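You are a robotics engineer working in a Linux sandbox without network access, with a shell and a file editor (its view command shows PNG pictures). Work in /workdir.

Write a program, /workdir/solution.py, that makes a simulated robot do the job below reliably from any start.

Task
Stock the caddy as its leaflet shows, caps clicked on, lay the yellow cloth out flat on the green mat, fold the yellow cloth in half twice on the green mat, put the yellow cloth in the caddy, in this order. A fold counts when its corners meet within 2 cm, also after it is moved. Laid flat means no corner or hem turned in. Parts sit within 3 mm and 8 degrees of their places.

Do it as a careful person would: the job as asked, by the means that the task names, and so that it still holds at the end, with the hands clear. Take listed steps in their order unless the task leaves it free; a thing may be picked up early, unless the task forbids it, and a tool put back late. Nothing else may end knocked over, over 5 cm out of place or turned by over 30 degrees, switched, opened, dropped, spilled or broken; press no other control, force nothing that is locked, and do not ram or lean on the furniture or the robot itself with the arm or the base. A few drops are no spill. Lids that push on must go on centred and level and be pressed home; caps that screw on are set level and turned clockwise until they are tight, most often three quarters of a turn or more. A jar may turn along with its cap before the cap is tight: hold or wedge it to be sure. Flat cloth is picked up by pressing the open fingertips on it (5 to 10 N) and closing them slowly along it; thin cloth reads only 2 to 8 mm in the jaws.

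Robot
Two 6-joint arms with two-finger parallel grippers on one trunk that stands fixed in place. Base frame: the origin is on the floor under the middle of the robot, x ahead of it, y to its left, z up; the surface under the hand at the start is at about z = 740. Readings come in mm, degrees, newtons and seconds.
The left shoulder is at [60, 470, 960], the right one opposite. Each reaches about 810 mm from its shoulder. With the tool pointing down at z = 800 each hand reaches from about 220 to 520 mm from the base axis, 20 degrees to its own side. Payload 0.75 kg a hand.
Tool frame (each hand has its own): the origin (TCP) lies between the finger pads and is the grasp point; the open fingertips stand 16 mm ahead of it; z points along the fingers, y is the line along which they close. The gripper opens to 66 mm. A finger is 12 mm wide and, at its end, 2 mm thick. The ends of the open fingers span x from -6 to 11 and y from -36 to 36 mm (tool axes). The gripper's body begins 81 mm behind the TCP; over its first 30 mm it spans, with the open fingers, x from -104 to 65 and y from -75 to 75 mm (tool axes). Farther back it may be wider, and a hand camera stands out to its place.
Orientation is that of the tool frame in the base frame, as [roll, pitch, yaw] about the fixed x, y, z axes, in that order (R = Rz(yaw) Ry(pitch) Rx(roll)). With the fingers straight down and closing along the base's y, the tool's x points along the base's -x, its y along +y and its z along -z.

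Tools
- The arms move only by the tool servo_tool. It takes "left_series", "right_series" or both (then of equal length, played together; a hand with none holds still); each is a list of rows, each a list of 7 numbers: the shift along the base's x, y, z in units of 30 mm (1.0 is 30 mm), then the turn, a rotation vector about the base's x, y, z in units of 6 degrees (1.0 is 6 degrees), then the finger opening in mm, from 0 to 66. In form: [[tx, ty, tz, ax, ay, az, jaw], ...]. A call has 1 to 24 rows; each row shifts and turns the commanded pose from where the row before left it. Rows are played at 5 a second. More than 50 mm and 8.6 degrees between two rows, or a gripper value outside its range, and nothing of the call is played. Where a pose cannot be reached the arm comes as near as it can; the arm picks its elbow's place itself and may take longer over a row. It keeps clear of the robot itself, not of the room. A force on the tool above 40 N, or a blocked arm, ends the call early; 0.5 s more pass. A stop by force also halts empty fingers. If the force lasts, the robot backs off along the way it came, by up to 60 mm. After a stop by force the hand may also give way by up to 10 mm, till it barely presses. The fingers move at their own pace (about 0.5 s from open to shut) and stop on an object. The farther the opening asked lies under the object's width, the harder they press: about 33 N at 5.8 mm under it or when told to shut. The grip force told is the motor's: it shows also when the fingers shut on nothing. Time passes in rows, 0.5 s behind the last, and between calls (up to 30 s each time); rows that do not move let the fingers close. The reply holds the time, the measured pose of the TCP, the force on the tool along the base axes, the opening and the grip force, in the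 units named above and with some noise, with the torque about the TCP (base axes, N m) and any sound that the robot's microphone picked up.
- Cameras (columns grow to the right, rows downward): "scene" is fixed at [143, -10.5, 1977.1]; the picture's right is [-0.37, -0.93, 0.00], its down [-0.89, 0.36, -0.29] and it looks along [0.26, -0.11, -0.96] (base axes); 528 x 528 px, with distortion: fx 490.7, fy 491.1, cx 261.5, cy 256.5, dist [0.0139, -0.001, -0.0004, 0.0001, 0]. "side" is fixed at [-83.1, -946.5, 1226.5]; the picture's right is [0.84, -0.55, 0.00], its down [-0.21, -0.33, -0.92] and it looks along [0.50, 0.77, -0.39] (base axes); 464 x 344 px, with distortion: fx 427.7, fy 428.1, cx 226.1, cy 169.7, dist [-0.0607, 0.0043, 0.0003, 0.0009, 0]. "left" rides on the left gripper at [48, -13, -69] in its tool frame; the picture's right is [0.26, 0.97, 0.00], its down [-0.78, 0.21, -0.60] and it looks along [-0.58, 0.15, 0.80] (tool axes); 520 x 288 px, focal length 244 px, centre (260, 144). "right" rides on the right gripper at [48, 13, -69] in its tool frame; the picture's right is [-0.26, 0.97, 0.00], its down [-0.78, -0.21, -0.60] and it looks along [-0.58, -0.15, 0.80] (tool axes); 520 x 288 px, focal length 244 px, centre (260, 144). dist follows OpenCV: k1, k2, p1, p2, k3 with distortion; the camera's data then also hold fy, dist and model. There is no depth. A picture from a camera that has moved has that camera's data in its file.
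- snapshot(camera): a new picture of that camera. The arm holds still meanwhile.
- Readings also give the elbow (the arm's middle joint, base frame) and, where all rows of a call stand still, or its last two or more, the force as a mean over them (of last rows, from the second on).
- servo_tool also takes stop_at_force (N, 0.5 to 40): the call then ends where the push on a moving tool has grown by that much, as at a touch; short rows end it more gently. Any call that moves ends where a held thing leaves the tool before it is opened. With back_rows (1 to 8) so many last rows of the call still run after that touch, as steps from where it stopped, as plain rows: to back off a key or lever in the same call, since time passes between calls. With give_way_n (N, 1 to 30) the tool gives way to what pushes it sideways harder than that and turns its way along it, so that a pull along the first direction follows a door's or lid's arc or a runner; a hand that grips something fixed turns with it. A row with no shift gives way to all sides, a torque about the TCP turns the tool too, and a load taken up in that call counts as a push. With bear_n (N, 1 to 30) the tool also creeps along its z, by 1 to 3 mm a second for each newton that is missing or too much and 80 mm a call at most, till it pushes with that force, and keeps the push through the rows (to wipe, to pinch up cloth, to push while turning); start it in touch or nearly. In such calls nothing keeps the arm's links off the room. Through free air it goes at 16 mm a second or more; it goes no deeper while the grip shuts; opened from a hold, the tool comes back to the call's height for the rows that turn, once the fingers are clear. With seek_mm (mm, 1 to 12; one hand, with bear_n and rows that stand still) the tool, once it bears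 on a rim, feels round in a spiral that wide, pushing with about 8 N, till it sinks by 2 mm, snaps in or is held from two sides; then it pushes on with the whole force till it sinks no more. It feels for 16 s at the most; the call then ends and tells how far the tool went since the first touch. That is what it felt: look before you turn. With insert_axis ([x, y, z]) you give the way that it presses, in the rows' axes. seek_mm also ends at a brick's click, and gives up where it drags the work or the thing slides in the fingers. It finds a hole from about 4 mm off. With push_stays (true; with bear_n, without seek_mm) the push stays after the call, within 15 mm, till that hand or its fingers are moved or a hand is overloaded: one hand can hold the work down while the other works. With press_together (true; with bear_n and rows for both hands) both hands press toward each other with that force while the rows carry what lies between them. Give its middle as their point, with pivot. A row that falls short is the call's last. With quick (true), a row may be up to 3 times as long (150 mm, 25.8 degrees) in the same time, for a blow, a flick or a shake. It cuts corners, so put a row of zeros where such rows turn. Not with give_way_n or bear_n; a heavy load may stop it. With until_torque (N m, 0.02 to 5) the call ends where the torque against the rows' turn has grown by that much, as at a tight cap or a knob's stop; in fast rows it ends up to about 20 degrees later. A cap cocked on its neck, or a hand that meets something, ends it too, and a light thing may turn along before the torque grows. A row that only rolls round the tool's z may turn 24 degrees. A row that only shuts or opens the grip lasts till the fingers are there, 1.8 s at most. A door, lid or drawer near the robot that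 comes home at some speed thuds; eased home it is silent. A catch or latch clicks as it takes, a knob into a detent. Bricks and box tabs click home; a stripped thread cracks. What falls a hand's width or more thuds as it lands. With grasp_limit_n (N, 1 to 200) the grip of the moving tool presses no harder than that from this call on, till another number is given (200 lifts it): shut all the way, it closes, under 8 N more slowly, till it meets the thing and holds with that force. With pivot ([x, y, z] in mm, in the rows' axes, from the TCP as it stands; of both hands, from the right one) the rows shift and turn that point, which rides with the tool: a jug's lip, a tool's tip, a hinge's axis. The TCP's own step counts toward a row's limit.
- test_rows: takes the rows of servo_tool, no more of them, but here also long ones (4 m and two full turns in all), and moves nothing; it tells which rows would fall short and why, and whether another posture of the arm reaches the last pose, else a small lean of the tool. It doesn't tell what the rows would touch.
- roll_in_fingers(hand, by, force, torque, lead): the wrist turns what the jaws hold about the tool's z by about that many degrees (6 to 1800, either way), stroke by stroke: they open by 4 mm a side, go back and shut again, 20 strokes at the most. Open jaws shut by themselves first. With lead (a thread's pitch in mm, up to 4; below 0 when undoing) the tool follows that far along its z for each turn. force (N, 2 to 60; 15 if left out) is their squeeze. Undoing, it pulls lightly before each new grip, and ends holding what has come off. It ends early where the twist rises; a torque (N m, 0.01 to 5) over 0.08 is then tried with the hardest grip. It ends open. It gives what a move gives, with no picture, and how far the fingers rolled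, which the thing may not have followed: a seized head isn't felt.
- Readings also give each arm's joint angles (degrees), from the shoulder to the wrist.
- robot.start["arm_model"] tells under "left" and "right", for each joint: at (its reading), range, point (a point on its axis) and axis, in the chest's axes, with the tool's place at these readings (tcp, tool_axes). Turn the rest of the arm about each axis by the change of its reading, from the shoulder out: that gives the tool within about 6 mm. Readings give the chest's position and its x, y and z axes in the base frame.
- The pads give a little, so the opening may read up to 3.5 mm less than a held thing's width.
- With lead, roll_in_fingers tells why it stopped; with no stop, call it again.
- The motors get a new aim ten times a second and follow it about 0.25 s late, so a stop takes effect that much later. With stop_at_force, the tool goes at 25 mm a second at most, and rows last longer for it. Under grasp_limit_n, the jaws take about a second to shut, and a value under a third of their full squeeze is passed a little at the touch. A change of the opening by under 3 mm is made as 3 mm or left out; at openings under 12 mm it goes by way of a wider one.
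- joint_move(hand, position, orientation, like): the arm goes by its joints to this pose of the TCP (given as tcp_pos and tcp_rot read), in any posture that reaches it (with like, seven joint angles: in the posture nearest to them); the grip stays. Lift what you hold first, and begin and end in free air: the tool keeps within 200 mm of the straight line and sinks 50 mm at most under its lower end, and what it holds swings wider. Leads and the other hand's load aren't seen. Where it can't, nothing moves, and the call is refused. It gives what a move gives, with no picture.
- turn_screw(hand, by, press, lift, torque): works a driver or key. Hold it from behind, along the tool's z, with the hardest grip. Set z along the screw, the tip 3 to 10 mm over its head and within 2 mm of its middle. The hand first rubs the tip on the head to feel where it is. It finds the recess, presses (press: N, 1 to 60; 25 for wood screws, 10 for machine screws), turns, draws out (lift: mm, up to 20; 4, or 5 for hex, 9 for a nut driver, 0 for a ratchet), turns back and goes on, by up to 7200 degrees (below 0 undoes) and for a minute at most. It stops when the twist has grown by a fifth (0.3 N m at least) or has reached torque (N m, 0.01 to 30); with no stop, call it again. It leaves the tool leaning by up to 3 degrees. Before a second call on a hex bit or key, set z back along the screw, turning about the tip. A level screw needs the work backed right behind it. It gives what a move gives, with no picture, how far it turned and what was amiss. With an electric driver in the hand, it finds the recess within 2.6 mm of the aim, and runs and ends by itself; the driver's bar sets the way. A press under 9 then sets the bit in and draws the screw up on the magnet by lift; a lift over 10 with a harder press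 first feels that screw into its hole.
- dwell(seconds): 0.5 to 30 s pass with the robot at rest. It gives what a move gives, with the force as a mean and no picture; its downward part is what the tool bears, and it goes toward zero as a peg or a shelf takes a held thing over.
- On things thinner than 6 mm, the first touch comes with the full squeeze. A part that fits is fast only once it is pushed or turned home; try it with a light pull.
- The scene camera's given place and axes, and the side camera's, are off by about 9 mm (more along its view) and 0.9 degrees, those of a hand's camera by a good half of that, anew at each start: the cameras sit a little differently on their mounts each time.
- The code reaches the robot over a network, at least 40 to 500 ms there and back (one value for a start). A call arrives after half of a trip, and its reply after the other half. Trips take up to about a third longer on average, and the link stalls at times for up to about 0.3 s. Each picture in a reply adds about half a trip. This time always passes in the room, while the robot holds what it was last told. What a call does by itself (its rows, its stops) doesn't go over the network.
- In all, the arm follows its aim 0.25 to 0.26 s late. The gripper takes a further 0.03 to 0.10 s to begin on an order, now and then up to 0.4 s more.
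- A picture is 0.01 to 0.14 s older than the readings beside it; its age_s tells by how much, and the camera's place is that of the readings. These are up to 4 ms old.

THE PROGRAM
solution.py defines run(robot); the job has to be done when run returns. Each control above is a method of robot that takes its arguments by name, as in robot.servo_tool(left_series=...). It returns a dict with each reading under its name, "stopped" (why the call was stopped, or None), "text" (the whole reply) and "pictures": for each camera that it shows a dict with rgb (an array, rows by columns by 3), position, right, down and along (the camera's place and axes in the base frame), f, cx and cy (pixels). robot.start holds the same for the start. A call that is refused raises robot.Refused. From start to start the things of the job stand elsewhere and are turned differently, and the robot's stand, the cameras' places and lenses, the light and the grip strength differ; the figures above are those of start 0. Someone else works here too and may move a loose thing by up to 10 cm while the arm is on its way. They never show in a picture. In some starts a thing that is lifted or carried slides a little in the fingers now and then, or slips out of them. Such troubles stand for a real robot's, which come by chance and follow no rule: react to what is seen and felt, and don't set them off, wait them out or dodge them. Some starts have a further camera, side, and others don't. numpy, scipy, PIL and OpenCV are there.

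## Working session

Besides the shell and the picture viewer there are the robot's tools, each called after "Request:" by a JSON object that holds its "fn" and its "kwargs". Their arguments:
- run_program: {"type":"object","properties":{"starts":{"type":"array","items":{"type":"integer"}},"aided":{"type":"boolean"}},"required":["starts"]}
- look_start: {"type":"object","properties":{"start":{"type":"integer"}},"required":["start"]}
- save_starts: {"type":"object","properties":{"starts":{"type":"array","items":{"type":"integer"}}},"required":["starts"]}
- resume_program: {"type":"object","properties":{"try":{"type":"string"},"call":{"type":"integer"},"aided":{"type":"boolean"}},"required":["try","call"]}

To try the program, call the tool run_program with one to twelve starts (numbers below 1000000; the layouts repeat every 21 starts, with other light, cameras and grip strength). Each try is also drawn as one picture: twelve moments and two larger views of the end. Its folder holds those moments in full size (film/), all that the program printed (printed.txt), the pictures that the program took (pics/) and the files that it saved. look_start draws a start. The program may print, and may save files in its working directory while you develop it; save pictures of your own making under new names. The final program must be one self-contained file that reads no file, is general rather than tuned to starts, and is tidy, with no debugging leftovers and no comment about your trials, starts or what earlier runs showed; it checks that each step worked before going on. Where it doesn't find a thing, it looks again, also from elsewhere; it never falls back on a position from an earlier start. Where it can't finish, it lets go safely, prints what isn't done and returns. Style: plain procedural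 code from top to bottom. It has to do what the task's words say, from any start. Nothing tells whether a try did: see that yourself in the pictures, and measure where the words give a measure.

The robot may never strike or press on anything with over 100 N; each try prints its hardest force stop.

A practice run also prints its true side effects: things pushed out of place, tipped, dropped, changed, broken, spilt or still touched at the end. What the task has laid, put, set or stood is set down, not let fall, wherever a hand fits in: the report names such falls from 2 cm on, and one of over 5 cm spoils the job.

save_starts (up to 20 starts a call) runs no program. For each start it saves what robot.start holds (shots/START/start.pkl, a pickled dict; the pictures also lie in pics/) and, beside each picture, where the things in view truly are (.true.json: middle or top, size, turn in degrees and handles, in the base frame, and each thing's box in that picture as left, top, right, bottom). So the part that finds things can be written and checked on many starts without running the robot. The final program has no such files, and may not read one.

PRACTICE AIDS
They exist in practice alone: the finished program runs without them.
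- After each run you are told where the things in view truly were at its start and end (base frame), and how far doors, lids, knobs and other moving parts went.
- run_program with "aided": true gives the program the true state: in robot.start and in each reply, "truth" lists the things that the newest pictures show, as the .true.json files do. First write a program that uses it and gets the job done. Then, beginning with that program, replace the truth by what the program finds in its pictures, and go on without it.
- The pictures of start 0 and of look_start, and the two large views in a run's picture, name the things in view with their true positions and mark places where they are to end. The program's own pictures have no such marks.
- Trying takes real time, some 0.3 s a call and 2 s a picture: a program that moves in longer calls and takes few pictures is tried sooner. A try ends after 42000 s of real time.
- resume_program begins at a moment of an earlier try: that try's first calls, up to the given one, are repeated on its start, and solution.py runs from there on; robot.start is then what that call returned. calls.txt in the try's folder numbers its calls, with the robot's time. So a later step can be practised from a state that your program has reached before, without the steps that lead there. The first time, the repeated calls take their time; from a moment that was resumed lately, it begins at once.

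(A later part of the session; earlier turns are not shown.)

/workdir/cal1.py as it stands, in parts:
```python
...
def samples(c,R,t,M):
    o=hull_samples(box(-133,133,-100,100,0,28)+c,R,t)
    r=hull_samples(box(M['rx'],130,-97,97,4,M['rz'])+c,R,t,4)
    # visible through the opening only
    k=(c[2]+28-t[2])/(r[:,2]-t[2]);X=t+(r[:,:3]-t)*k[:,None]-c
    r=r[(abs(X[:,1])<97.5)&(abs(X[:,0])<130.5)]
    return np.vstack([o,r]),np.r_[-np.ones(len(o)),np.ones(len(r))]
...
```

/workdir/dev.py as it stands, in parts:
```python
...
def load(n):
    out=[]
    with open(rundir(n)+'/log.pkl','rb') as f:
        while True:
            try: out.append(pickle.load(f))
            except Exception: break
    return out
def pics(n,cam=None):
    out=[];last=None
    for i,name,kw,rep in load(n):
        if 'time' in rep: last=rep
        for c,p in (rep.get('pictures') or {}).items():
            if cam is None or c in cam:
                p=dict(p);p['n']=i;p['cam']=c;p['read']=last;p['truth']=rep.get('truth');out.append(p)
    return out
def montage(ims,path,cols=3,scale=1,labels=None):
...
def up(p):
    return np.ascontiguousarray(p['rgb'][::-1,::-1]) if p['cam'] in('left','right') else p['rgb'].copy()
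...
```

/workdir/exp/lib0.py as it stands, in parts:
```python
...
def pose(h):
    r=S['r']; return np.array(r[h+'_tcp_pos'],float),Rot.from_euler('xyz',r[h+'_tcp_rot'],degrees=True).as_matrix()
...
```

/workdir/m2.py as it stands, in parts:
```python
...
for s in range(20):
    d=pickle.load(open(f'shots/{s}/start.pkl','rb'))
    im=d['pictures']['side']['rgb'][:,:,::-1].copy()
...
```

```bash
cd /workdir; for s in 6 7 16; do echo == $s; cut -c1-200 runs/004_start$s/dbg.txt | sed 's/\.0,/,/g; s/\.0\]/]/g; s/  */ /g'; done; python3 -c "
from dev import *
for s in (7,):
  P=pics(f'runs/004_start{s}')[5:]
  montage([cv2.resize(up(p),None,fx=288/p['rgb'].shape[0],fy=288/p['rgb'].shape[0]) for p in P],'v/a.jpg',3,labels=[p['n'] for p in P])
"
```

```text
== 6
[1 0s] start cloth [506, 65, 756] [[463, 108, 741], [424, 38, 754], [586, -8, 741], [534, 128, 742]] 0.29 793.0
[5 8s] left [508.8 70. 766.6] err [2.8 5. 4.6] [-0.9 0.4 0.2] F [-0.1, 1.7, 6.8] w 7.2 21.8
[5 8s] grasp cloth [503, 63, 755] [[463, 108, 741], [418, 27, 753], [582, -15, 741], [508, 109, 765]] 0.25 789.0
[7 13s] left [ 422. 147. 1125.] err [ 2. -3. -5.] [ 0.2 1.6 -0.6] F [9.4, -9.6, 5.7] w 6.0 18.1
[7 13s] hang cloth [420, 138, 1083] [[406, 200, 986], [363, 84, 1038], [430, 107, 1002], [432, 170, 1071]] 0.18 1152.0
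[11 15s] hang cloth [420, 138, 1083] [[407, 200, 986], [367, 82, 1038], [430, 107, 1002], [432, 170, 1072]] 0.18 1152.0
[12 18s] stopped None
[12 18s] right hand out of reach, approached as far as the arm can row 5 (row 5: joint 4, 6 at its end (1 is at the shoulder); short by 43.0 mm and 6.0 degrees)
[14 19s] stopped None
[14 19s] right hand out of reach, approached as far as the arm can row 3 (row 3: joint 4, 6 at its end (1 is at the shoulder); short by 10.0 mm and 1.0 degrees)
[16 21s] right [370.4 59.4 985.2] err [ 0.3 0.3 -0.4] [-0.3 0.1 0. ] F [3.5, -11.2, 2.5] w 0.0 25.1
[16 21s] tip cloth [420, 138, 1084] [[406, 200, 987], [367, 82, 1039], [429, 107, 1003], [432, 171, 1072]] 0.18 1153.0
[19 26s] stopped None
[19 26s] right hand out of reach, approached as far as the arm can row 2 (row 2: the arm can't take that pose from this posture; short by 23.0 mm and 2.0 degrees)
[19 26s] right [ 376.3 28.9 1021.2] err [0. 0. 0.] [0. 0. 0.] F [2.3, 2.3, -6.2] w 0.0 25.9
[19 26s] hang2 cloth [431, 139, 751] [[376, 211, 743], [350, 51, 741], [458, 121, 741], [569, 222, 742]] 0.47 782.0
[23 28s] hang2 cloth [431, 139, 751] [[376, 211, 743], [350, 51, 741], [458, 121, 741], [569, 222, 742]] 0.47 782.0
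[24 31s] stopped None
[24 31s] left hand out of reach, approached as far as the arm can row 7 (row 7: the arm is stretched; short by 16.0 mm and 3.0 degrees)
[27 36s] stopped None
[27 36s] right hand out of reach, approached as far as the arm can row 3 (row 3: joint 4, 6 at its end (1 is at the shoulder); short by 28.0 mm and 1.0 degrees)
[27 36s] pre cloth [431, 139, 751] [[376, 211, 743], [350, 51, 741], [458, 121, 741], [569, 222, 742]] 0.47 782.0
[28 37s] stopped None
[28 37s] right hand out of reach, approached as far as the arm can row 1 (row 1: joint 4, 6 at its end (1 is at the shoulder); short by 12.0 mm and 4.0 degrees)
[29 39s] stopped None
[29 39s] right hand out of reach, approached as far as the arm can row 8 (row 8: joint 4, 6 at its end (1 is at the shoulder); short by 12.0 mm and 2.0 degrees)
[29 39s] right [373.4 -16.1 946.3] err [0. 0. 0.] [0. 0. 0.] F [4.1, 9.4, -1.3] w 0.0 25.9
[29 39s] laid cloth [431, 139, 751] [[376, 211, 743], [350, 51, 741], [458, 121, 741], [569, 222, 742]] 0.47 782.0
[31 42s] stopped None
[31 42s] right hand out of reach, approached as far as the arm can row 3 (row 3: joint 4, 6 at its end (1 is at the shoulder); short by 41.0 mm and 7.0 degrees)
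[33 42s] end cloth [431, 139, 751] [[376, 211, 743], [350, 51, 741], [458, 121, 741], [569, 222, 742]] 0.47 782.0
== 7
[1 0s] start cloth [488, 7, 757] [[452, 72, 741], [431, -51, 750], [536, -79, 741], [547, 57, 741]] 0.3 797.0
[5 8s] left [486.1 10.1 763.3] err [-1.9 3.1 1.3] [-0.5 1.1 -0.2] F [-7.8, 7.8, 3.1] w 3.3 29.5
[5 8s] grasp cloth [486, 6, 755] [[452, 73, 741], [429, -55, 747], [535, -79, 741], [547, 57, 741]] 0.29 793.0
[7 13s] left [ 425.2 145.6 1126.2] err [ 5.2 -4.4 -3.8] [ 0.1 1.4 -0.8] F [9.8, -8.1, 2.6] w 3.3 29.9
[7 13s] hang cloth [428, 133, 1067] [[436, 176, 932], [365, 150, 996], [428, 66, 1059], [454, 133, 987]] 0.13 1158.0
[11 16s] hang cloth [428, 133, 1067] [[435, 181, 933], [365, 151, 996], [428, 67, 1059], [454, 134, 987]] 0.14 1158.0
[16 22s] right [435. 184.4 950.4] err [ 1.8 -2.3 -7.8] [-0.1 1.4 1.5] F [-6.7, -12.4, 3.4] w 0.9 32.3
[16 22s] tip cloth [426, 134, 1067] [[423, 182, 931], [365, 151, 996], [427, 67, 1059], [451, 136, 987]] 0.14 1158.0
[19 28s] stopped None
[19 28s] right hand out of reach, approached as far as the arm can row 6 (row 6: joint 4, 6 at its end (1 is at the shoulder); short by 12.0 mm and 2.0 degrees)
[19 28s] right [ 410. -1.9 1107.5] err [0. 0. 0.] [0. 0. 0.] F [3.5, 3.8, -4] w 0.9 33.3
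[19 28s] hang2 cloth [418, -40, 978] [[397, -13, 1099], [365, -55, 951], [451, -5, 789], [421, -11, 875]] 0.11 1158.0
[23 30s] hang2 cloth [421, -17, 960] [[397, -14, 1101], [366, -6, 925], [449, 27, 769], [458, 11, 879]] 0.11 1145.0
[24 33s] stopped None
[24 33s] left hand out of reach, approached as far as the arm can row 7 (row 7: the arm is stretched; short by 14.0 mm and 3.0 degrees)
[27 37s] stopped None
[27 37s] right hand out of reach, approached as far as the arm can row 2 (row 2: joint 4, 6 at its end (1 is at the shoulder); short by 11.0 mm and 2.0 degrees)
[27 37s] pre cloth [425, 58, 1015] [[400, 42, 1159], [363, 58, 971], [429, 105, 825], [474, 87, 944]] 0.1 1198.0
[28 38s] stopped None
[28 38s] right hand out of reach, approached as far as the arm can row 2 (row 2: joint 4, 6 at its end (1 is at the shoulder); short by 10.0 mm and 2.0 degrees)
[29 42s] right [ 344.6 -118. 778. ] err [-5.4 2. 8. ] [-0.4 -2.7 -0.1] F [1.2, 0.5, 3.2] w 0.9 32.7
[29 42s] laid cloth [405, -15, 759] [[330, -129, 786], [363, -27, 741], [444, 48, 741], [416, 91, 748]] 0.24 811.0
[31 44s] stopped None
[31 44s] right hand out of reach, approached as far as the arm can row 1 (row 1: joint 4, 6 at its end (1 is at the shoulder); short by 22.0 mm and 3.0 degrees)
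[33 44s] end cloth [407, -16, 757] [[357, -113, 775], [363, -27, 741], [444, 48, 741], [415, 92, 747]] 0.24 793.0
== 16
[1 0s] start cloth [491, -20, 756] [[432, 7, 741], [425, -73, 742], [623, -31, 741], [476, 47, 742]] 0.28 794.0
[5 13s] left [489.9 -18.8 761.1] err [-1.1 1.2 -0.9] [-0.2 0.4 -0.3] F [-0.3, 1.6, 3.1] w 3.7 11.1
[5 13s] grasp cloth [492, -20, 755] [[432, 7, 741], [426, -73, 744], [623, -31, 741], [478, 44, 747]] 0.27 794.0
[7 18s] left [ 424.1 145.9 1124.4] err [ 4.1 -4.1 -5.6] [ 0.2 0.8 -0.5] F [9.7, -8.9, 4.3] w 3.7 11.3
[7 18s] hang cloth [416, 149, 1076] [[364, 197, 1027], [369, 163, 971], [497, 113, 961], [410, 185, 1066]] 0.16 1157.0
[11 20s] hang cloth [416, 149, 1075] [[363, 198, 1027], [369, 164, 971], [495, 114, 960], [410, 186, 1066]] 0.16 1156.0
[16 28s] right [497.3 116.8 977.4] err [ 1.5 -2.2 -7.6] [-0.8 0.9 0.7] F [-6.6, -11.5, 1.9] w 0.3 32.4
[16 28s] tip cloth [415, 150, 1076] [[362, 199, 1027], [368, 165, 971], [489, 115, 960], [409, 186, 1066]] 0.16 1157.0
[19 36s] right [ 403.1 -76.1 1177.6] err [ 3.1 3.9 -12.4] [-1.1 1.5 1.1] F [-0.1, -0.8, -6.9] w 0.3 33.0
[19 36s] hang2 cloth [400, -69, 1003] [[358, -31, 810], [333, -121, 963], [394, -84, 1178], [382, -127, 940]] 0.12 1205.0
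[23 38s] hang2 cloth [401, -61, 1004] [[369, -6, 814], [329, -85, 959], [394, -84, 1180], [373, -114, 940]] 0.13 1206.0
[24 41s] stopped None
[24 41s] left hand out of reach, approached as far as the arm can row 7 (row 7: the arm is stretched; short by 16.0 mm and 3.0 degrees)
[27 47s] pre cloth [417, 109, 1011] [[397, 155, 817], [348, 98, 960], [412, 93, 1181], [387, 40, 957]] 0.13 1209.0
[29 53s] right [ 349.3 -118. 777. ] err [-0.7 2. 7. ] [1. 0.6 0.4] F [1, 2.5, 3.9] w 0.3 33.1
[29 53s] laid cloth [395, 31, 767] [[383, 153, 741], [388, 16, 741], [344, -125, 786], [406, 26, 741]] 0.36 824.0
[33 58s] end cloth [390, 27, 757] [[377, 158, 741], [387, 16, 741], [351, -142, 743], [406, 25, 741]] 0.4 790.0
```

View /workdir/v/a.jpg

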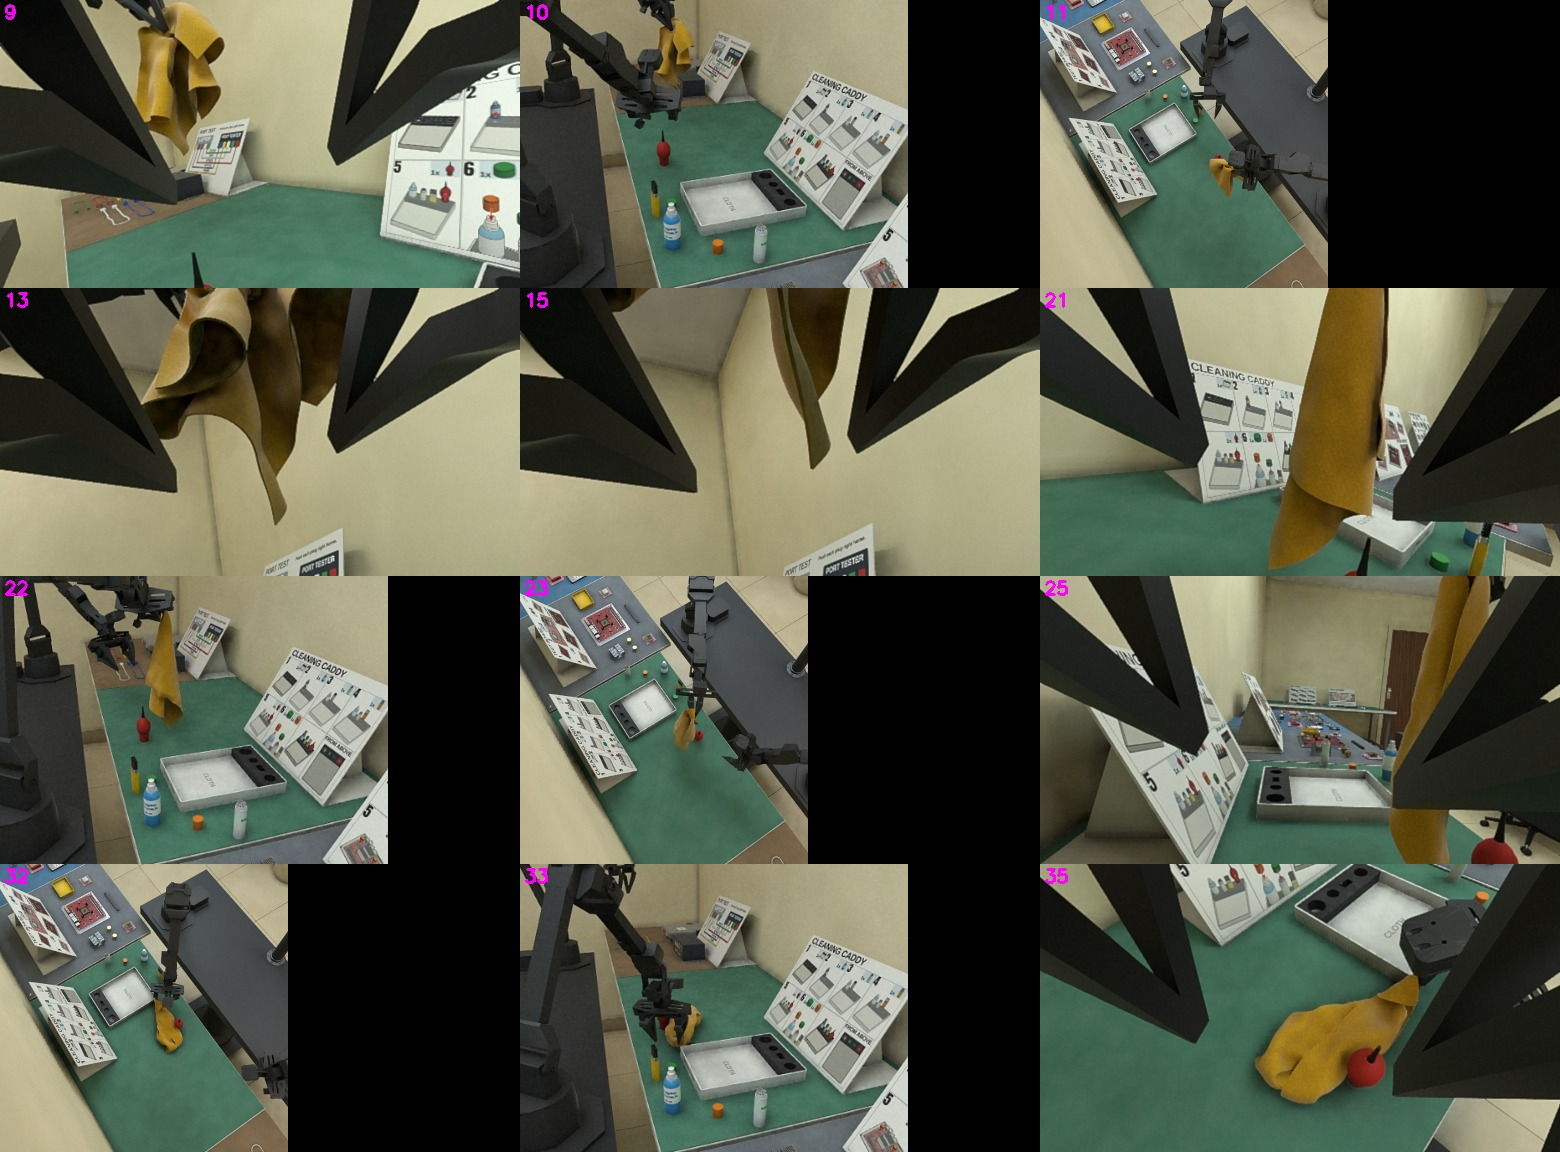

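```bash
cd /workdir; cat > src/kin.py <<'E'
import numpy as np
import cv2
from scipy import ndimage
from scipy.optimize import least_squares
from scipy.spatial.transform import Rotation

# Lengths are in mm and angles in degrees. A pose is a pair (position, rotation matrix).

HANDS = ("left", "right")
TABLE = 740.0
UP = np.array([0.0, 0.0, 1.0])
SHOULDER = {"left": np.array([60.0, 470.0, 960.0]), "right": np.array([60.0, -470.0, 960.0])}
UPPER_ARM = np.array([59.55, 0.0, 300.0])
FOREARM = 300.0
HAND_LENGTH = 199.7
FLANGE_TO_TOOL = np.array([[0.0, 0, 1], [0, 1, 0], [-1, 0, 0]])
JOINT_LOW = np.array([-170, -100, 20, -170, -100, -170])
JOINT_HIGH = np.array([170, 67, 172, 170, 122, 170])
OPEN = 66.0
TIP = 16.0

S = {}  # what the program knows at the moment: readings, commands, calibration, places of things


# ---------------------------------------------------------------- geometry and kinematics

def unit(v):
    return np.asarray(v, float) / max(np.linalg.norm(v), 1e-9)


def wrap(angle):
    return (angle + 180.0) % 360.0 - 180.0


def heading(v):
    return np.degrees(np.arctan2(v[1], v[0]))


def towards(angle):
    return np.array([np.cos(np.radians(angle)), np.sin(np.radians(angle)), 0.0])


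def at(xy, z):
    return np.array([xy[0], xy[1], z], float)


def turn(vector):
    return cv2.Rodrigues(np.radians(np.asarray(vector, float)))[0]


def turn_vector(R):
    return Rotation.from_matrix(R).as_rotvec(degrees=True)


def tool_frame(azimuth, lean, roll=0.0):
    """Fingers leaning from straight down towards azimuth; without roll they close along a level line."""
    return turn([0, 0, azimuth]) @ turn([0, -lean, 0]) @ turn([0, 0, roll]) @ np.diag([-1.0, 1, -1])


def chain(hand, q):
    """Axes of the six joints, a point on each, and the tool's pose."""
    R = turn([0, 0, q[0]])
    axes = [UP, R[:, 1], R[:, 1]]
    elbow = SHOULDER[hand] + R @ turn([0, q[1], 0]) @ UPPER_ARM
    R = R @ turn([0, q[1] + q[2] - 90, 0])
    wrist = elbow + FOREARM * R[:, 0]
    axes.append(R[:, 0])
    R = R @ turn([q[3], 0, 0])
    axes.append(R[:, 1])
    R = R @ turn([0, q[4], 0]) @ turn([q[5], 0, 0])
    axes.append(R[:, 0])
    points = [SHOULDER[hand], SHOULDER[hand], elbow, wrist, wrist, wrist]
    return np.array(axes), np.array(points), (wrist + HAND_LENGTH * R[:, 0], R @ FLANGE_TO_TOOL)


def joints_for(hand, pose, near=None):
    """Joint angles for a pose, elbow up, with the wrist turned nearest to `near`."""
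    p, R = pose
    d = p - HAND_LENGTH * R[:, 2] - SHOULDER[hand]
    upper, span = np.linalg.norm(UPPER_ARM), np.linalg.norm(d)
    rise = np.degrees(np.arctan2(d[2], np.hypot(d[0], d[1])))
    at_shoulder = np.degrees(np.arccos(np.clip((upper**2 + span**2 - FOREARM**2) / (2 * upper * span), -1, 1)))
    at_wrist = np.degrees(np.arccos(np.clip((FOREARM**2 + span**2 - upper**2) / (2 * FOREARM * span), -1, 1)))
    q0 = heading(d)
    q1 = np.degrees(np.arctan2(UPPER_ARM[2], UPPER_ARM[0])) - rise - at_shoulder
    q2 = at_wrist - rise + 90 - q1
    M = (turn([0, 0, q0]) @ turn([0, at_wrist - rise, 0])).T @ R @ FLANGE_TO_TOOL.T
    q3, q5 = np.degrees([np.arctan2(M[1, 0], -M[2, 0]), np.arctan2(M[0, 1], M[0, 2])])
    q4 = np.degrees(np.arccos(np.clip(M[0, 0], -1, 1)))
    options = [np.array([q0, q1, q2, q3, q4, q5]), np.array([q0, q1, q2, q3 + 180, -q4, q5 + 180])]
    if near is None:
        options[1][3:] = wrap(options[1][3:])
        return min(options, key=lambda q: abs(q[3]))
    return min((near + wrap(q - near) for q in options), key=lambda q: np.abs(q - near).sum())


def within_limits(q):
    return bool(np.all(q >= JOINT_LOW) and np.all(q <= JOINT_HIGH))


def blend(a, b, s):
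    return a[0] + s * (b[0] - a[0]), turn(s * turn_vector(b[1] @ a[1].T)) @ a[1]


def gravity_levers(hand, q):
    """How strongly the arm's weight turns each joint, in rough units."""
    axes, points, (tcp, _) = chain(hand, q)
    masses = [(0.5 * (points[1] + points[2]), 0.8, 2), (0.5 * (points[2] + points[3]), 0.9, 3),
              (0.6 * points[3] + 0.4 * tcp, 1.0, 5)]
    levers = np.zeros(6)
    for middle, mass, joints in masses:
        levers[:joints] += mass * (np.cross(middle - points, -UP) * axes).sum(1)[:joints] / 1000
    return levers

E
cat > reg.py <<'E'
from dev import *
exec(open('src/kin.py').read())
for st in (1,2,3,4):
  L=load(f'runs/003_start{st}');h='right'
  rd=lambda r:(np.array(r[h+'_tcp_pos']),Rotation.from_euler('xyz',r[h+'_tcp_rot'],degrees=True).as_matrix())
  c=rd(L[0][3]);q=joints_for(h,c);sg=np.zeros(6);X=[];Y=[];T=[];play=np.zeros(6)
  B=np.array([.3,.5,.5,.3,.3,.3])
  for i,name,kw,rep in L:
    if name=='servo_tool' and 'right_series' in kw:
      for r in kw['right_series']:
        c=(c[0]+30*np.array(r[:3]),turn(6*np.array(r[3:6]))@c[1]);q2=joints_for(h,c,q);play=np.clip(play+(q2-q)/B,-1,1);q=q2
      qm=joints_for(h,rd(rep),q);A,P,(tcp,_)=chain(h,qm)
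      tau=(np.cross(tcp-P,rep[h+'_contact_force'])*A).sum(1)/1000+A@rep[h+'_ft_torque']
      X.append((play.copy(),gravity_levers(h,q)));Y.append(qm-q);T.append(tau)
  X=np.array(X);Y=np.array(Y);T=np.array(T)
  for j in range(6):
    A=np.c_[X[:,0,j],X[:,1,j],np.ones(len(X))];w=np.linalg.lstsq(A,Y[:,j],rcond=None)[0]
    A2=np.c_[T[:,j],X[:,1,j],np.ones(len(X))];w2=np.linalg.lstsq(A2,Y[:,j],rcond=None)[0]
    if st<3 or j<3: print(st,j,'sd %.2f'%Y[:,j].std(),'fric',w,'res %.2f'%(A@w-Y[:,j]).std(),'| tau',w2,'res %.2f'%(A2@w2-Y[:,j]).std(),'tau sd %.2f'%T[:,j].std())
E
python3 reg.py
```

```text
1 0 sd 0.36 fric [ 0.    0.   -0.22] res 0.36 | tau [-0.15  0.   -0.21] res 0.35 tau sd 0.29
1 1 sd 0.86 fric [-0.94  0.86 -0.56] res 0.22 | tau [ 0.41 -1.97  1.23] res 0.75 tau sd 1.02
1 2 sd 0.54 fric [ -0.46 -10.19   5.03] res 0.31 | tau [ 0.18 -5.85  3.19] res 0.34 tau sd 2.32
1 3 sd 0.88 fric [-0.66  3.59  0.64] res 0.70 | tau [-0.33 83.68  0.37] res 0.81 tau sd 0.10
1 4 sd 0.36 fric [-0.26 -6.66 -0.22] res 0.27 | tau [ 0.03  1.52 -0.29] res 0.35 tau sd 1.48
1 5 sd 0.82 fric [-0.05  0.   -0.53] res 0.82 | tau [-6.51  0.   -0.5 ] res 0.80 tau sd 0.03
2 0 sd 0.25 fric [ 0.01  0.   -0.32] res 0.25 | tau [-0.05  0.   -0.32] res 0.25 tau sd 0.27
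2 1 sd 1.23 fric [-0.97 -0.43  0.45] res 0.77 | tau [ 0.49 -3.33  2.41] res 1.01 tau sd 1.11
2 2 sd 1.71 fric [ -0.96 -67.12  29.31] res 1.04 | tau [  0.3  -71.38  31.19] res 1.19 tau sd 2.55
2 3 sd 1.07 fric [-0.67 49.47  0.82] res 0.77 | tau [ -0.81 114.43   0.63] res 0.88 tau sd 0.11
2 4 sd 1.07 fric [-0.37 24.95 -0.67] res 0.84 | tau [ 0.   34.91 -0.73] res 0.90 tau sd 1.70
2 5 sd 0.98 fric [-0.21  0.   -0.78] res 0.96 | tau [-7.41  0.   -0.78] res 0.96 tau sd 0.03
3 0 sd 0.29 fric [ 0.08  0.   -0.14] res 0.28 | tau [-0.37  0.   -0.13] res 0.28 tau sd 0.22
3 1 sd 0.79 fric [-0.8   0.26  0.02] res 0.24 | tau [ 0.29 -2.68  2.11] res 0.65 tau sd 1.10
3 2 sd 0.63 fric [ -0.48 -17.03   7.25] res 0.40 | tau [  0.18 -15.62   6.68] res 0.38 tau sd 2.77
4 0 sd 0.22 fric [ 0.03  0.   -0.16] res 0.21 | tau [-0.35  0.   -0.15] res 0.20 tau sd 0.25
4 1 sd 0.70 fric [-0.75  0.73 -0.35] res 0.25 | tau [ 0.28 -1.9   1.48] res 0.61 tau sd 1.00
4 2 sd 0.61 fric [ -0.52 -16.95   7.6 ] res 0.33 | tau [  0.21 -15.28   6.93] res 0.27 tau sd 2.59
```

```bash
cd /workdir; cat > fing.py <<'E'
from dev import *
ims=[]
for st in (3,):
  P=pics(f'runs/003_start{st}',['right'])
  m=np.max([p['rgb'] for p in P if p['read']['right_gripper_width']>60],axis=0)
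  m2=np.median([p['rgb'] for p in P if p['read']['right_gripper_width']>60],axis=0)
  ims+= [m[::-1,::-1]]+[np.clip(255*(p['rgb'][::-1,::-1]/255.)**.55,0,255).astype(np.uint8) for p in P if p['n'] in(27,29,31)]
montage(ims,'v/a.jpg',2,1.5)
d=pickle.load(open('shots/8/start.pkl','rb'));a=d['pictures']['scene']['rgb'][0:190,50:310]
d=pickle.load(open('shots/9/start.pkl','rb'));b=d['pictures']['scene']['rgb'][40:230,140:320]
f=lambda a:cv2.resize(np.clip(255*(a/255.)**.6,0,255).astype(np.uint8),None,fx=3,fy=3,interpolation=cv2.INTER_CUBIC)
cv2.imwrite('v/b.jpg',np.hstack([f(a),f(b)])[:,:,::-1])
E
python3 fing.py
```

```text
(no output)
```

View /workdir/v/a.jpg

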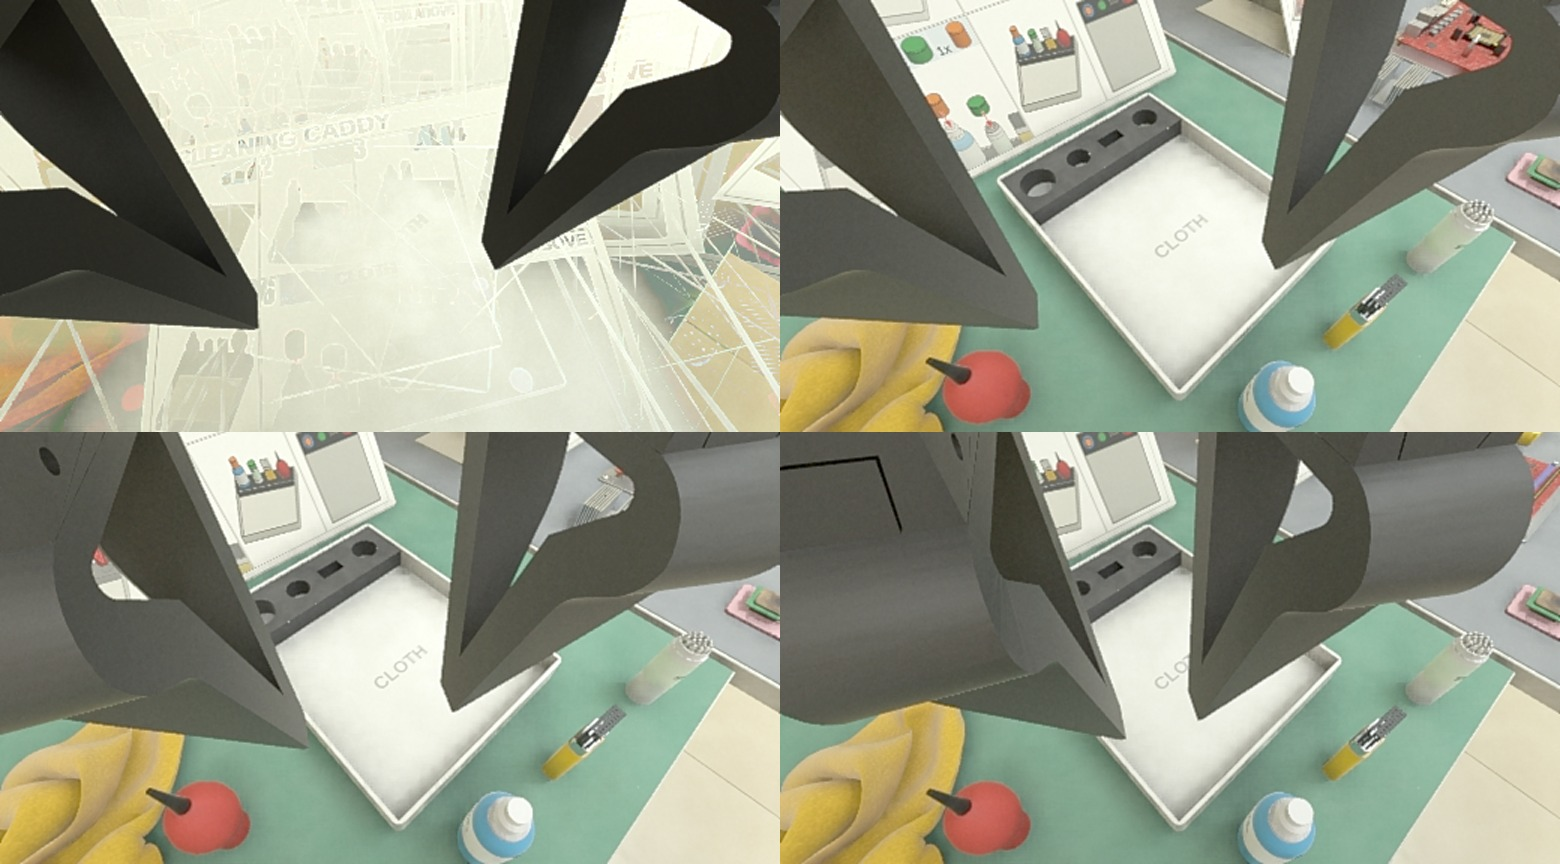

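View /workdir/v/b.jpg

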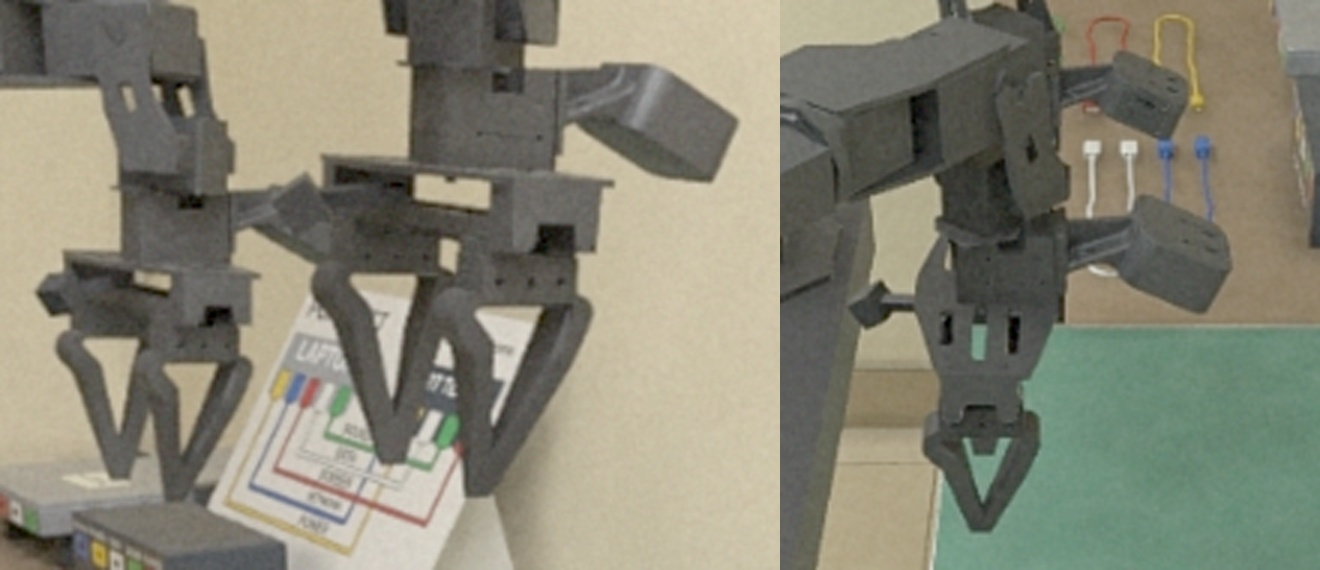

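```bash
cd /workdir
cat > src/cam.py <<'E'
# ---------------------------------------------------------------- cameras and outlines

def project(view, points):
    """Pixels (column, row) of points; those behind the camera go far off the picture."""
    c = (points - view["t"]) @ view["R"]
    depth = c[..., 2:]
    xy = np.where(depth > 5, c[..., :2] / np.maximum(depth, 5), 50.0)
    r2 = np.minimum((xy**2).sum(-1, keepdims=True), 1.5)
    return xy * (1 + view["k"][0] * r2 + view["k"][1] * r2**2) * view["f"] + view["centre"]


def rays(view, pixels):
    seen = (np.asarray(pixels, float) - view["centre"]) / view["f"]
    xy = seen
    for _ in range(4):
        r2 = (xy**2).sum(-1, keepdims=True)
        xy = seen / (1 + view["k"][0] * r2 + view["k"][1] * r2**2)
    d = np.concatenate([xy, np.ones_like(xy[..., :1])], -1) @ view["R"].T
    return d / np.linalg.norm(d, axis=-1, keepdims=True)


def on_plane(view, pixels, z):
    d = rays(view, pixels)
    return view["t"] + d * (z - view["t"][2]) / np.minimum(d[..., 2:], -1e-3)


def sample(image, pixels, outside=0.0, order=1):
    return ndimage.map_coordinates(image, [pixels[..., 1], pixels[..., 0]], order=order, cval=outside)


def raw_view(name, picture):
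    """A picture with its camera as the robot reports it."""
    u, _, v = np.linalg.svd(np.array([picture["right"], picture["down"], picture["along"]], float).T)
    return {"name": name, "rgb": picture["rgb"], "R": u @ v, "t": np.array(picture["position"], float),
            "f": np.array([picture["f"], picture.get("fy", picture["f"])], float),
            "centre": np.array([picture["cx"], picture["cy"]]) - 0.5, "k": list(picture.get("dist", [0, 0]))[:2],
            "free": np.ones(picture["rgb"].shape[:2], np.float32)}


def nudged(view, x):
    """The view with its camera turned (x[:3]) and shifted (x[3:6]) in its own axes."""
    return dict(view, R=view["R"] @ turn(x[:3]), t=view["t"] + view["R"] @ x[3:6])


def line_samples(a, b, outward, step):
    """Rows of (point, tangent, outward direction) along a straight edge."""
    count = max(2, int(np.linalg.norm(b - a) / step))
    points = a + ((np.arange(count) + 0.5) / count)[:, None] * (b - a)
    return np.c_[points, np.tile(np.r_[unit(b - a), outward], (count, 1))]


def box_outline(low, high, eye, step):
    """Samples of those edges of an upright box that form its outline seen from `eye`."""
    ends, out = np.array([low, high], float), []
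    for along in range(3):
        i, j = (along + 1) % 3, (along + 2) % 3
        for si in (0, 1):
            for sj in (0, 1):
                if ((eye[i] > ends[si, i]) == si) == ((eye[j] > ends[sj, j]) == sj):
                    continue
                a, outward = ends[0].copy(), np.zeros(3)
                a[i], a[j] = ends[si, i], ends[sj, j]
                outward[i], outward[j] = 2 * si - 1, 2 * sj - 1
                b = a.copy()
                b[along] = ends[1, along]
                out.append(line_samples(a, b, outward, step))
    return np.vstack(out)


def find_edges(view, image, samples, radius, least):
    """Searches across each sample for the place where `image` rises outwards.

    Returns the pixels found, the outline's normals and which samples found an edge."""
    points = samples[:, :3]
    start = project(view, points)
    along = project(view, points + 0.5 * samples[:, 3:6]) - start
    along /= np.maximum(np.linalg.norm(along, axis=1, keepdims=True), 1e-9)
    normal = along[:, ::-1] * [1, -1]
    normal *= np.sign(((project(view, points + 0.5 * samples[:, 6:9]) - start) * normal).sum(1))[:, None]
    steps = np.arange(-radius - 1, radius + 1.01, 0.5)
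    line = start[:, None] + steps[:, None] * normal[:, None]
    profile = sum(sample(image, line + k * along[:, None], np.nan) for k in (-1, 0, 1)) / 3
    free = sample(view["free"], line, order=0)
    rise = np.nan_to_num(profile[:, 2:] - profile[:, :-2]) * free[:, 1:-1]
    steps = steps[1:-1]
    row = np.arange(len(points))
    best = np.clip((rise * np.exp(-0.7 * (steps / radius)**2)).argmax(1), 1, len(steps) - 2)
    before, peak, after = rise[row, best - 1], rise[row, best], rise[row, best + 1]
    offset = steps[best] + 0.5 * np.clip(0.5 * (before - after) / np.minimum(before - 2 * peak + after, -1e-6), -1, 1)
    found = (peak > least) & (free[:, len(steps) // 2 + 1] > 0) & (peak >= before) & (peak >= after)
    return start + offset[:, None] * normal, normal, found


def edge_errors(view, points, pixels, normals):
    return ((project(view, points) - pixels) * normals).sum(1)

E
cat > fing2.py <<'E'
from dev import *
exec(open('src/kin.py').read());exec(open('src/cam.py').read())
def toolview(h,p,read):
    v=raw_view(h,p);R=Rotation.from_euler('xyz',read[h+'_tcp_rot'],degrees=True).as_matrix();t=np.array(read[h+'_tcp_pos'])
    return dict(v,R=R.T@v['R'],t=R.T@(v['t']-t))
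def outline(m,w):
    o=[]
    for s in(-1,1):
        y=s*(w/2+m[5]);A=np.array([m[0],y,16]);B=np.array([m[1],y,16]);C=B+[0,s*m[6],0]
        o+=[line_samples(A+np.array([-m[2],0,-1])*1.5,A+np.array([-m[2],0,-1])*30,np.array([-1,-s,0]),1.9),
            line_samples(A+(B-A)*.15,A+(B-A)*.85,np.array([0,-s,3]),1.) [:7],
            line_samples(C+np.array([m[3],s*m[4],-1])*2,C+np.array([m[3],s*m[4],-1])*22,np.array([1,s,1]),1.9)[:10]]
    return np.vstack([x[:15] for x in o])
def outline(m,w):
    o=[]
    for s in(-1,1):
        y=s*(w/2+m[5]);A=np.array([m[0],y,16]);B=np.array([m[1],y,16]);C=B+[0,s*m[6],0]
        for P,d,ts,out in((A,np.array([-m[2],0,-1]),np.linspace(2,30,15),[-1,-s,0]),(A,B-A,np.linspace(.15,.8,7),[0,-s,3]),(C,np.array([m[3],s*m[4],-1]),np.linspace(2,22,12),[1,s,1])):
            o.append(np.c_[P+ts[:,None]*d,np.tile(np.r_[unit(d),out],(len(ts),1))])
    return np.vstack(o)
D=[]
for s in range(20):
    d=pickle.load(open(f'shots/{s}/start.pkl','rb'))
    for h in HANDS: D.append(dict(id=(s,h),v=toolview(h,d['pictures'][h],d),w=66))
for s in(1,2,3,4):
    for p in pics(f'runs/003_start{s}',['right']):
        if p['n'] in(27,29,31,23,25):D.append(dict(id=(s,'right'),v=toolview('right',p,p['read']),w=p['read']['right_gripper_width']))
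for h in HANDS:print(np.mean([d['v']['t'] for d in D if d['id'][1]==h],0),np.mean([d['v']['R'] for d in D if d['id'][1]==h],0).round(4).tolist())
ids=sorted({d['id'] for d in D});X={i:np.zeros(6) for i in ids}
m=np.array([-5,5,.35,.35,.2,0,2.])
for d in D:d['img']=cv2.GaussianBlur(np.minimum(d['v']['rgb'].max(2),110).astype(np.float32),(0,0),.7)
sg=np.r_[[.5]*3,4,4,6]
for rad in(22,16,10,6,4,3,3):
    for d in D:
        Sm=outline(m,d['w']);d['U'],d['n'],d['g']=find_edges(nudged(d['v'],X[d['id']]),d['img'],Sm,rad,5)
    def res(z):
        o=[];O={}
        for d in D:
            k=ids.index(d['id']);g=d['g'];w=round(d['w'])
            if w not in O:O[w]=outline(z[:7],w)
            o.append(edge_errors(nudged(d['v'],z[7+6*k:13+6*k]),O[w][g,:3],d['U'][g],d['n'][g]))
        return np.r_[np.concatenate(o),(z[7:].reshape(-1,6)/sg).ravel()*.7]
    s=least_squares(res,np.r_[m,np.concatenate([X[i] for i in ids])],loss='cauchy',f_scale=max(1,rad/4),max_nfev=8)
    m=s.x[:7];X={i:s.x[7+6*k:13+6*k] for k,i in enumerate(ids)};print(rad,m.round(3).tolist(),np.median(abs(s.fun)))
A=np.array(list(X.values()));print(A.mean(0),A.std(0),abs(A).max(0));print([X[(s,'right')] for s in(1,2,3,4)])
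ims=[]
for d in D[:2]+D[-4:]:
    v=nudged(d['v'],X[d['id']]);im=v['rgb'].copy()
    for u in project(v,outline(m,d['w'])[:,:3]):cv2.circle(im,tuple(u.round().astype(int).tolist()),1,(255,0,0),-1)
    ims.append(im[::-1,::-1])
montage(ims,'v/a.jpg',3)
E
time python3 fing2.py
```

```text
[ 47.82 -12.63 -69.31] [[0.2561, -0.7759, -0.5766], [0.9667, 0.2054, 0.1529], [-0.0002, -0.5965, 0.8026]]
[ 48.    12.7  -69.89] [[-0.2552, -0.7759, -0.577], [0.9669, -0.2047, -0.1523], [0.0, -0.5968, 0.8024]]
22 [-4.46, 7.114, 0.145, 0.307, 0.139, 1.475, 2.561] 3.0808655443208552
16 [-1.936, 8.366, 0.172, 0.273, 0.231, 0.781, 1.642] 0.8053677556343402
10 [-1.982, 8.584, 0.167, 0.256, 0.3, 0.864, 0.048] 0.4632759742664919
6 [-2.083, 8.622, 0.167, 0.252, 0.309, 1.065, -0.362] 0.3169767064763805
4 [-2.031, 8.723, 0.167, 0.251, 0.313, 1.055, -0.586] 0.29013300171352807
3 [-1.444, 9.313, 0.169, 0.244, 0.327, 1.046, -0.621] 0.22997880791599995
3 [-1.416, 9.335, 0.168, 0.242, 0.335, 1.045, -0.591] 0.22320759017671307
[-0.13 -0.28 -0.11 -0.61  1.4  -1.02] [1.71 1.67 0.75 3.44 2.63 4.44] [10.66  4.49  1.93  7.54  8.2   8.29]
[array([0.59, 0.69, 0.33, 0.78, 0.49, 5.69]), array([ 0.2 , -0.9 ,  1.34,  0.68,  2.54, -2.25]), array([ 0.61,  1.42,  0.41, -6.92,  5.83, -8.29]), array([ 0.79, -0.09,  1.04, -3.27,  0.4 ,  2.83])]
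real	0m46.372s
user	0m55.725s
sys	0m0.570s
```

View /workdir/v/a.jpg

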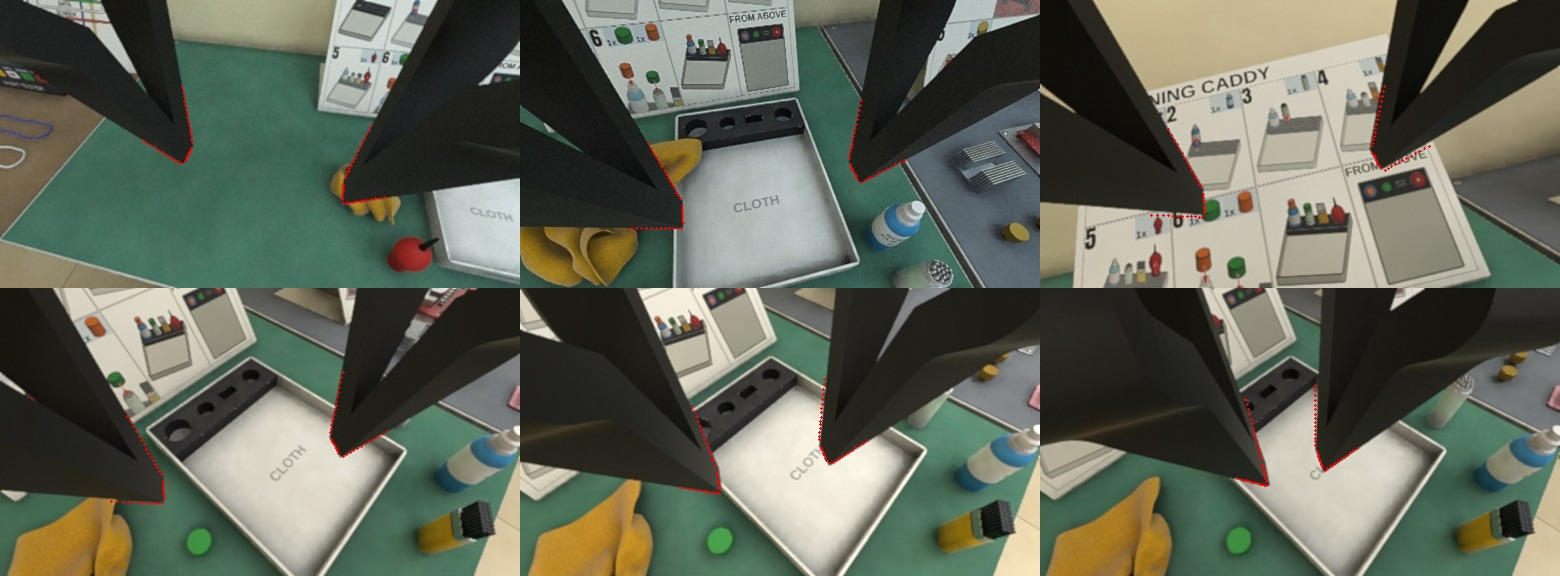

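```bash
cd /workdir; python3 - <<'E'
s=open('fing2.py').read()
s=s.replace("return dict(v,R=R.T@v['R'],t=R.T@(v['t']-t))","k=1 if h=='right' else -1;u,_,w=np.linalg.svd(np.array([[-.2557*k,-.7759,-.5768],[.9668,-.205*k,-.1526*k],[0,-.5967,.8025]]))\n    return dict(v,R=u@w,t=np.array([48,12.7*k,-69.5]))")
s=s.replace("m=np.array([-5,5,.35,.35,.2,0,2.])","m=np.array([-2,8.7,.167,.25,.31,1,0.])")
s=s.replace("return np.r_[np.concatenate(o),(z[7:].reshape(-1,6)/sg).ravel()*.7]","e=np.concatenate(o);c=max(.5,rad/5);e=np.sign(e)*c*np.sqrt(np.log1p((e/c)**2))\n        return np.r_[e,(z[7:].reshape(-1,6)/sg).ravel()*1.0]")
s=s.replace("loss='cauchy',f_scale=max(1,rad/4),max_nfev=8","max_nfev=10")
s=s.replace("(22,16,10,6,4,3,3)","(30,22,16,10,6,4,3,3)")
s=s.replace("ims=[]","print(np.median(A,0));print([(d['id'],round(float(np.median(abs(edge_errors(nudged(d['v'],X[d['id']]),outline(m,d['w'])[:,:3],d['U'],d['n'])))),2)) for d in D if np.median(abs(edge_errors(nudged(d['v'],X[d['id']]),outline(m,d['w'])[:,:3],d['U'],d['n'])))>.25])\nims=[]")
open('fing2.py','w').write(s)
E
time python3 fing2.py | tail -6
```

```text
3 [-0.32, 10.32, 0.185, 0.239, 0.333, 0.901, -0.965] 0.26060771424713813
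3 [-0.277, 10.32, 0.188, 0.234, 0.348, 0.864, -0.912] 0.2579175079355357
[ 0.18 -0.   -0.07 -0.63  0.36  0.02] [0.2  0.5  0.59 3.04 2.54 6.09] [ 0.7   1.02  1.07  7.65  5.73 14.81]
[array([ 0.7 ,  1.02,  0.4 , -0.6 ,  0.55,  5.52]), array([ 0.63,  0.71,  0.86, -1.74,  2.06, -2.73]), array([ 0.58,  0.69,  0.33, -5.94,  4.84, -8.7 ]), array([ 0.64,  0.72,  0.9 , -5.  , -0.58,  2.08])]
[ 0.15 -0.01 -0.   -0.77  0.38 -1.33]
[((1, 'left'), 0.3), ((1, 'right'), 0.28), ((2, 'left'), 0.27), ((2, 'right'), 0.27), ((3, 'right'), 0.34), ((4, 'right'), 0.32), ((5, 'left'), 0.27), ((5, 'right'), 0.34), ((6, 'left'), 0.26), ((6, 'right'), 0.35), ((7, 'right'), 0.32), ((9, 'left'), 0.26), ((10, 'left'), 0.31), ((10, 'right'), 0.36), ((11, 'right'), 0.32), ((13, 'left'), 0.28), ((14, 'left'), 0.35), ((15, 'left'), 0.26), ((16, 'right'), 0.27), ((18, 'left'), 0.33), ((19, 'right'), 0.28), ((1, 'right'), 0.28), ((1, 'right'), 0.33), ((1, 'right'), 0.57), ((1, 'right'), 0.65), ((2, 'right'), 0.37), ((2, 'right'), 0.26), ((2, 'right'), 0.52), ((2, 'right'), 0.5), ((3, 'right'), 0.35), ((3, 'right'), 0.51), ((3, 'right'), 0.92), ((4, 'right'), 0.44), ((4, 'right'), 0.43), ((4, 'right'), 0.34), ((4, 'right'), 0.6), ((4, 'right'), 0.65)]
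real	1m19.278s
user	1m36.503s
sys	0m0.426s
```

```bash
cd /workdir; python3 - <<'E'
s=open('fing2.py').read()
s=s.replace("y=s*(w/2+m[5]);A=np.array([m[0],y,16]);B=np.array([m[1],y,16]);C=B+[0,s*m[6],0]\n        for P","y=s*(w/2+m[5]);A=np.array([m[0]+s*m[11],y,16]);B=np.array([m[1]+s*m[11],y+s*m[8],16+m[9]]);C=B+[m[10],s*m[6],0]\n        for P")
s=s.replace("(A,np.array([-m[2],0,-1]),np.linspace(2,30,15)","(A,np.array([-m[2],s*m[7],-1]),np.linspace(2,24,12)")
s=s.replace("np.linspace(2,22,12)","np.linspace(2,18,10)")
s=s.replace("m=np.array([-2,8.7,.167,.25,.31,1,0.])","m=np.array([-2,8.7,.167,.25,.31,1,0.,0,0,0,0,0])")
s=s.replace("z[:7]","z[:12]").replace("7+6*k:13+6*k","12+6*k:18+6*k").replace("z[7:]","z[12:]").replace("s.x[:7]","s.x[:12]")
s=s.replace(".ravel()*1.0]",".ravel()*.5,z[8:12]*.3]").replace("(30,22,16,10,6,4,3,3)","(30,16,8,4,3)").replace("max_nfev=10","max_nfev=20,x_scale='jac'")
s=s.replace(">.25])",">.2])")
open('fing2.py','w').write(s)
E
time python3 fing2.py | tail -6
```

```text
4 [0.068, 10.168, 0.35, 0.217, 0.397, 0.343, 0.47, 0.092, 0.245, 0.559, -0.208, 0.133] 0.15121687297015937
3 [0.054, 10.035, 0.347, 0.216, 0.399, 0.347, 0.518, 0.09, 0.197, 0.446, -0.039, 0.128] 0.13918173007882695
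[ 0.04  0.21 -0.19 -0.94 -0.41  1.27] [0.2  0.25 0.38 2.93 2.66 6.12] [ 0.48  0.73  0.83  7.06  6.52 16.1 ]
[array([ 0.48,  0.2 , -0.08,  1.  , -0.34,  6.8 ]), array([ 0.32, -0.21,  0.38,  0.16,  0.96, -1.45]), array([ 0.3 ,  0.27, -0.  , -4.93,  3.86, -7.65]), array([ 0.34,  0.53,  0.54, -4.53, -1.62,  3.3 ])]
[ 0.03  0.2  -0.16 -1.03 -0.33  0.05]
[((4, 'right'), 0.3), ((5, 'right'), 0.22), ((10, 'right'), 0.27), ((12, 'right'), 0.32), ((16, 'right'), 0.26), ((1, 'right'), 0.25), ((1, 'right'), 0.22), ((1, 'right'), 0.28), ((1, 'right'), 0.23), ((2, 'right'), 0.21), ((2, 'right'), 0.32), ((2, 'right'), 0.21), ((2, 'right'), 0.27), ((3, 'right'), 0.31), ((3, 'right'), 0.26), ((3, 'right'), 0.21), ((4, 'right'), 0.45), ((4, 'right'), 0.36), ((4, 'right'), 0.34), ((4, 'right'), 0.51), ((4, 'right'), 0.37)]
real	0m56.780s
user	1m9.604s
sys	0m0.408s
```

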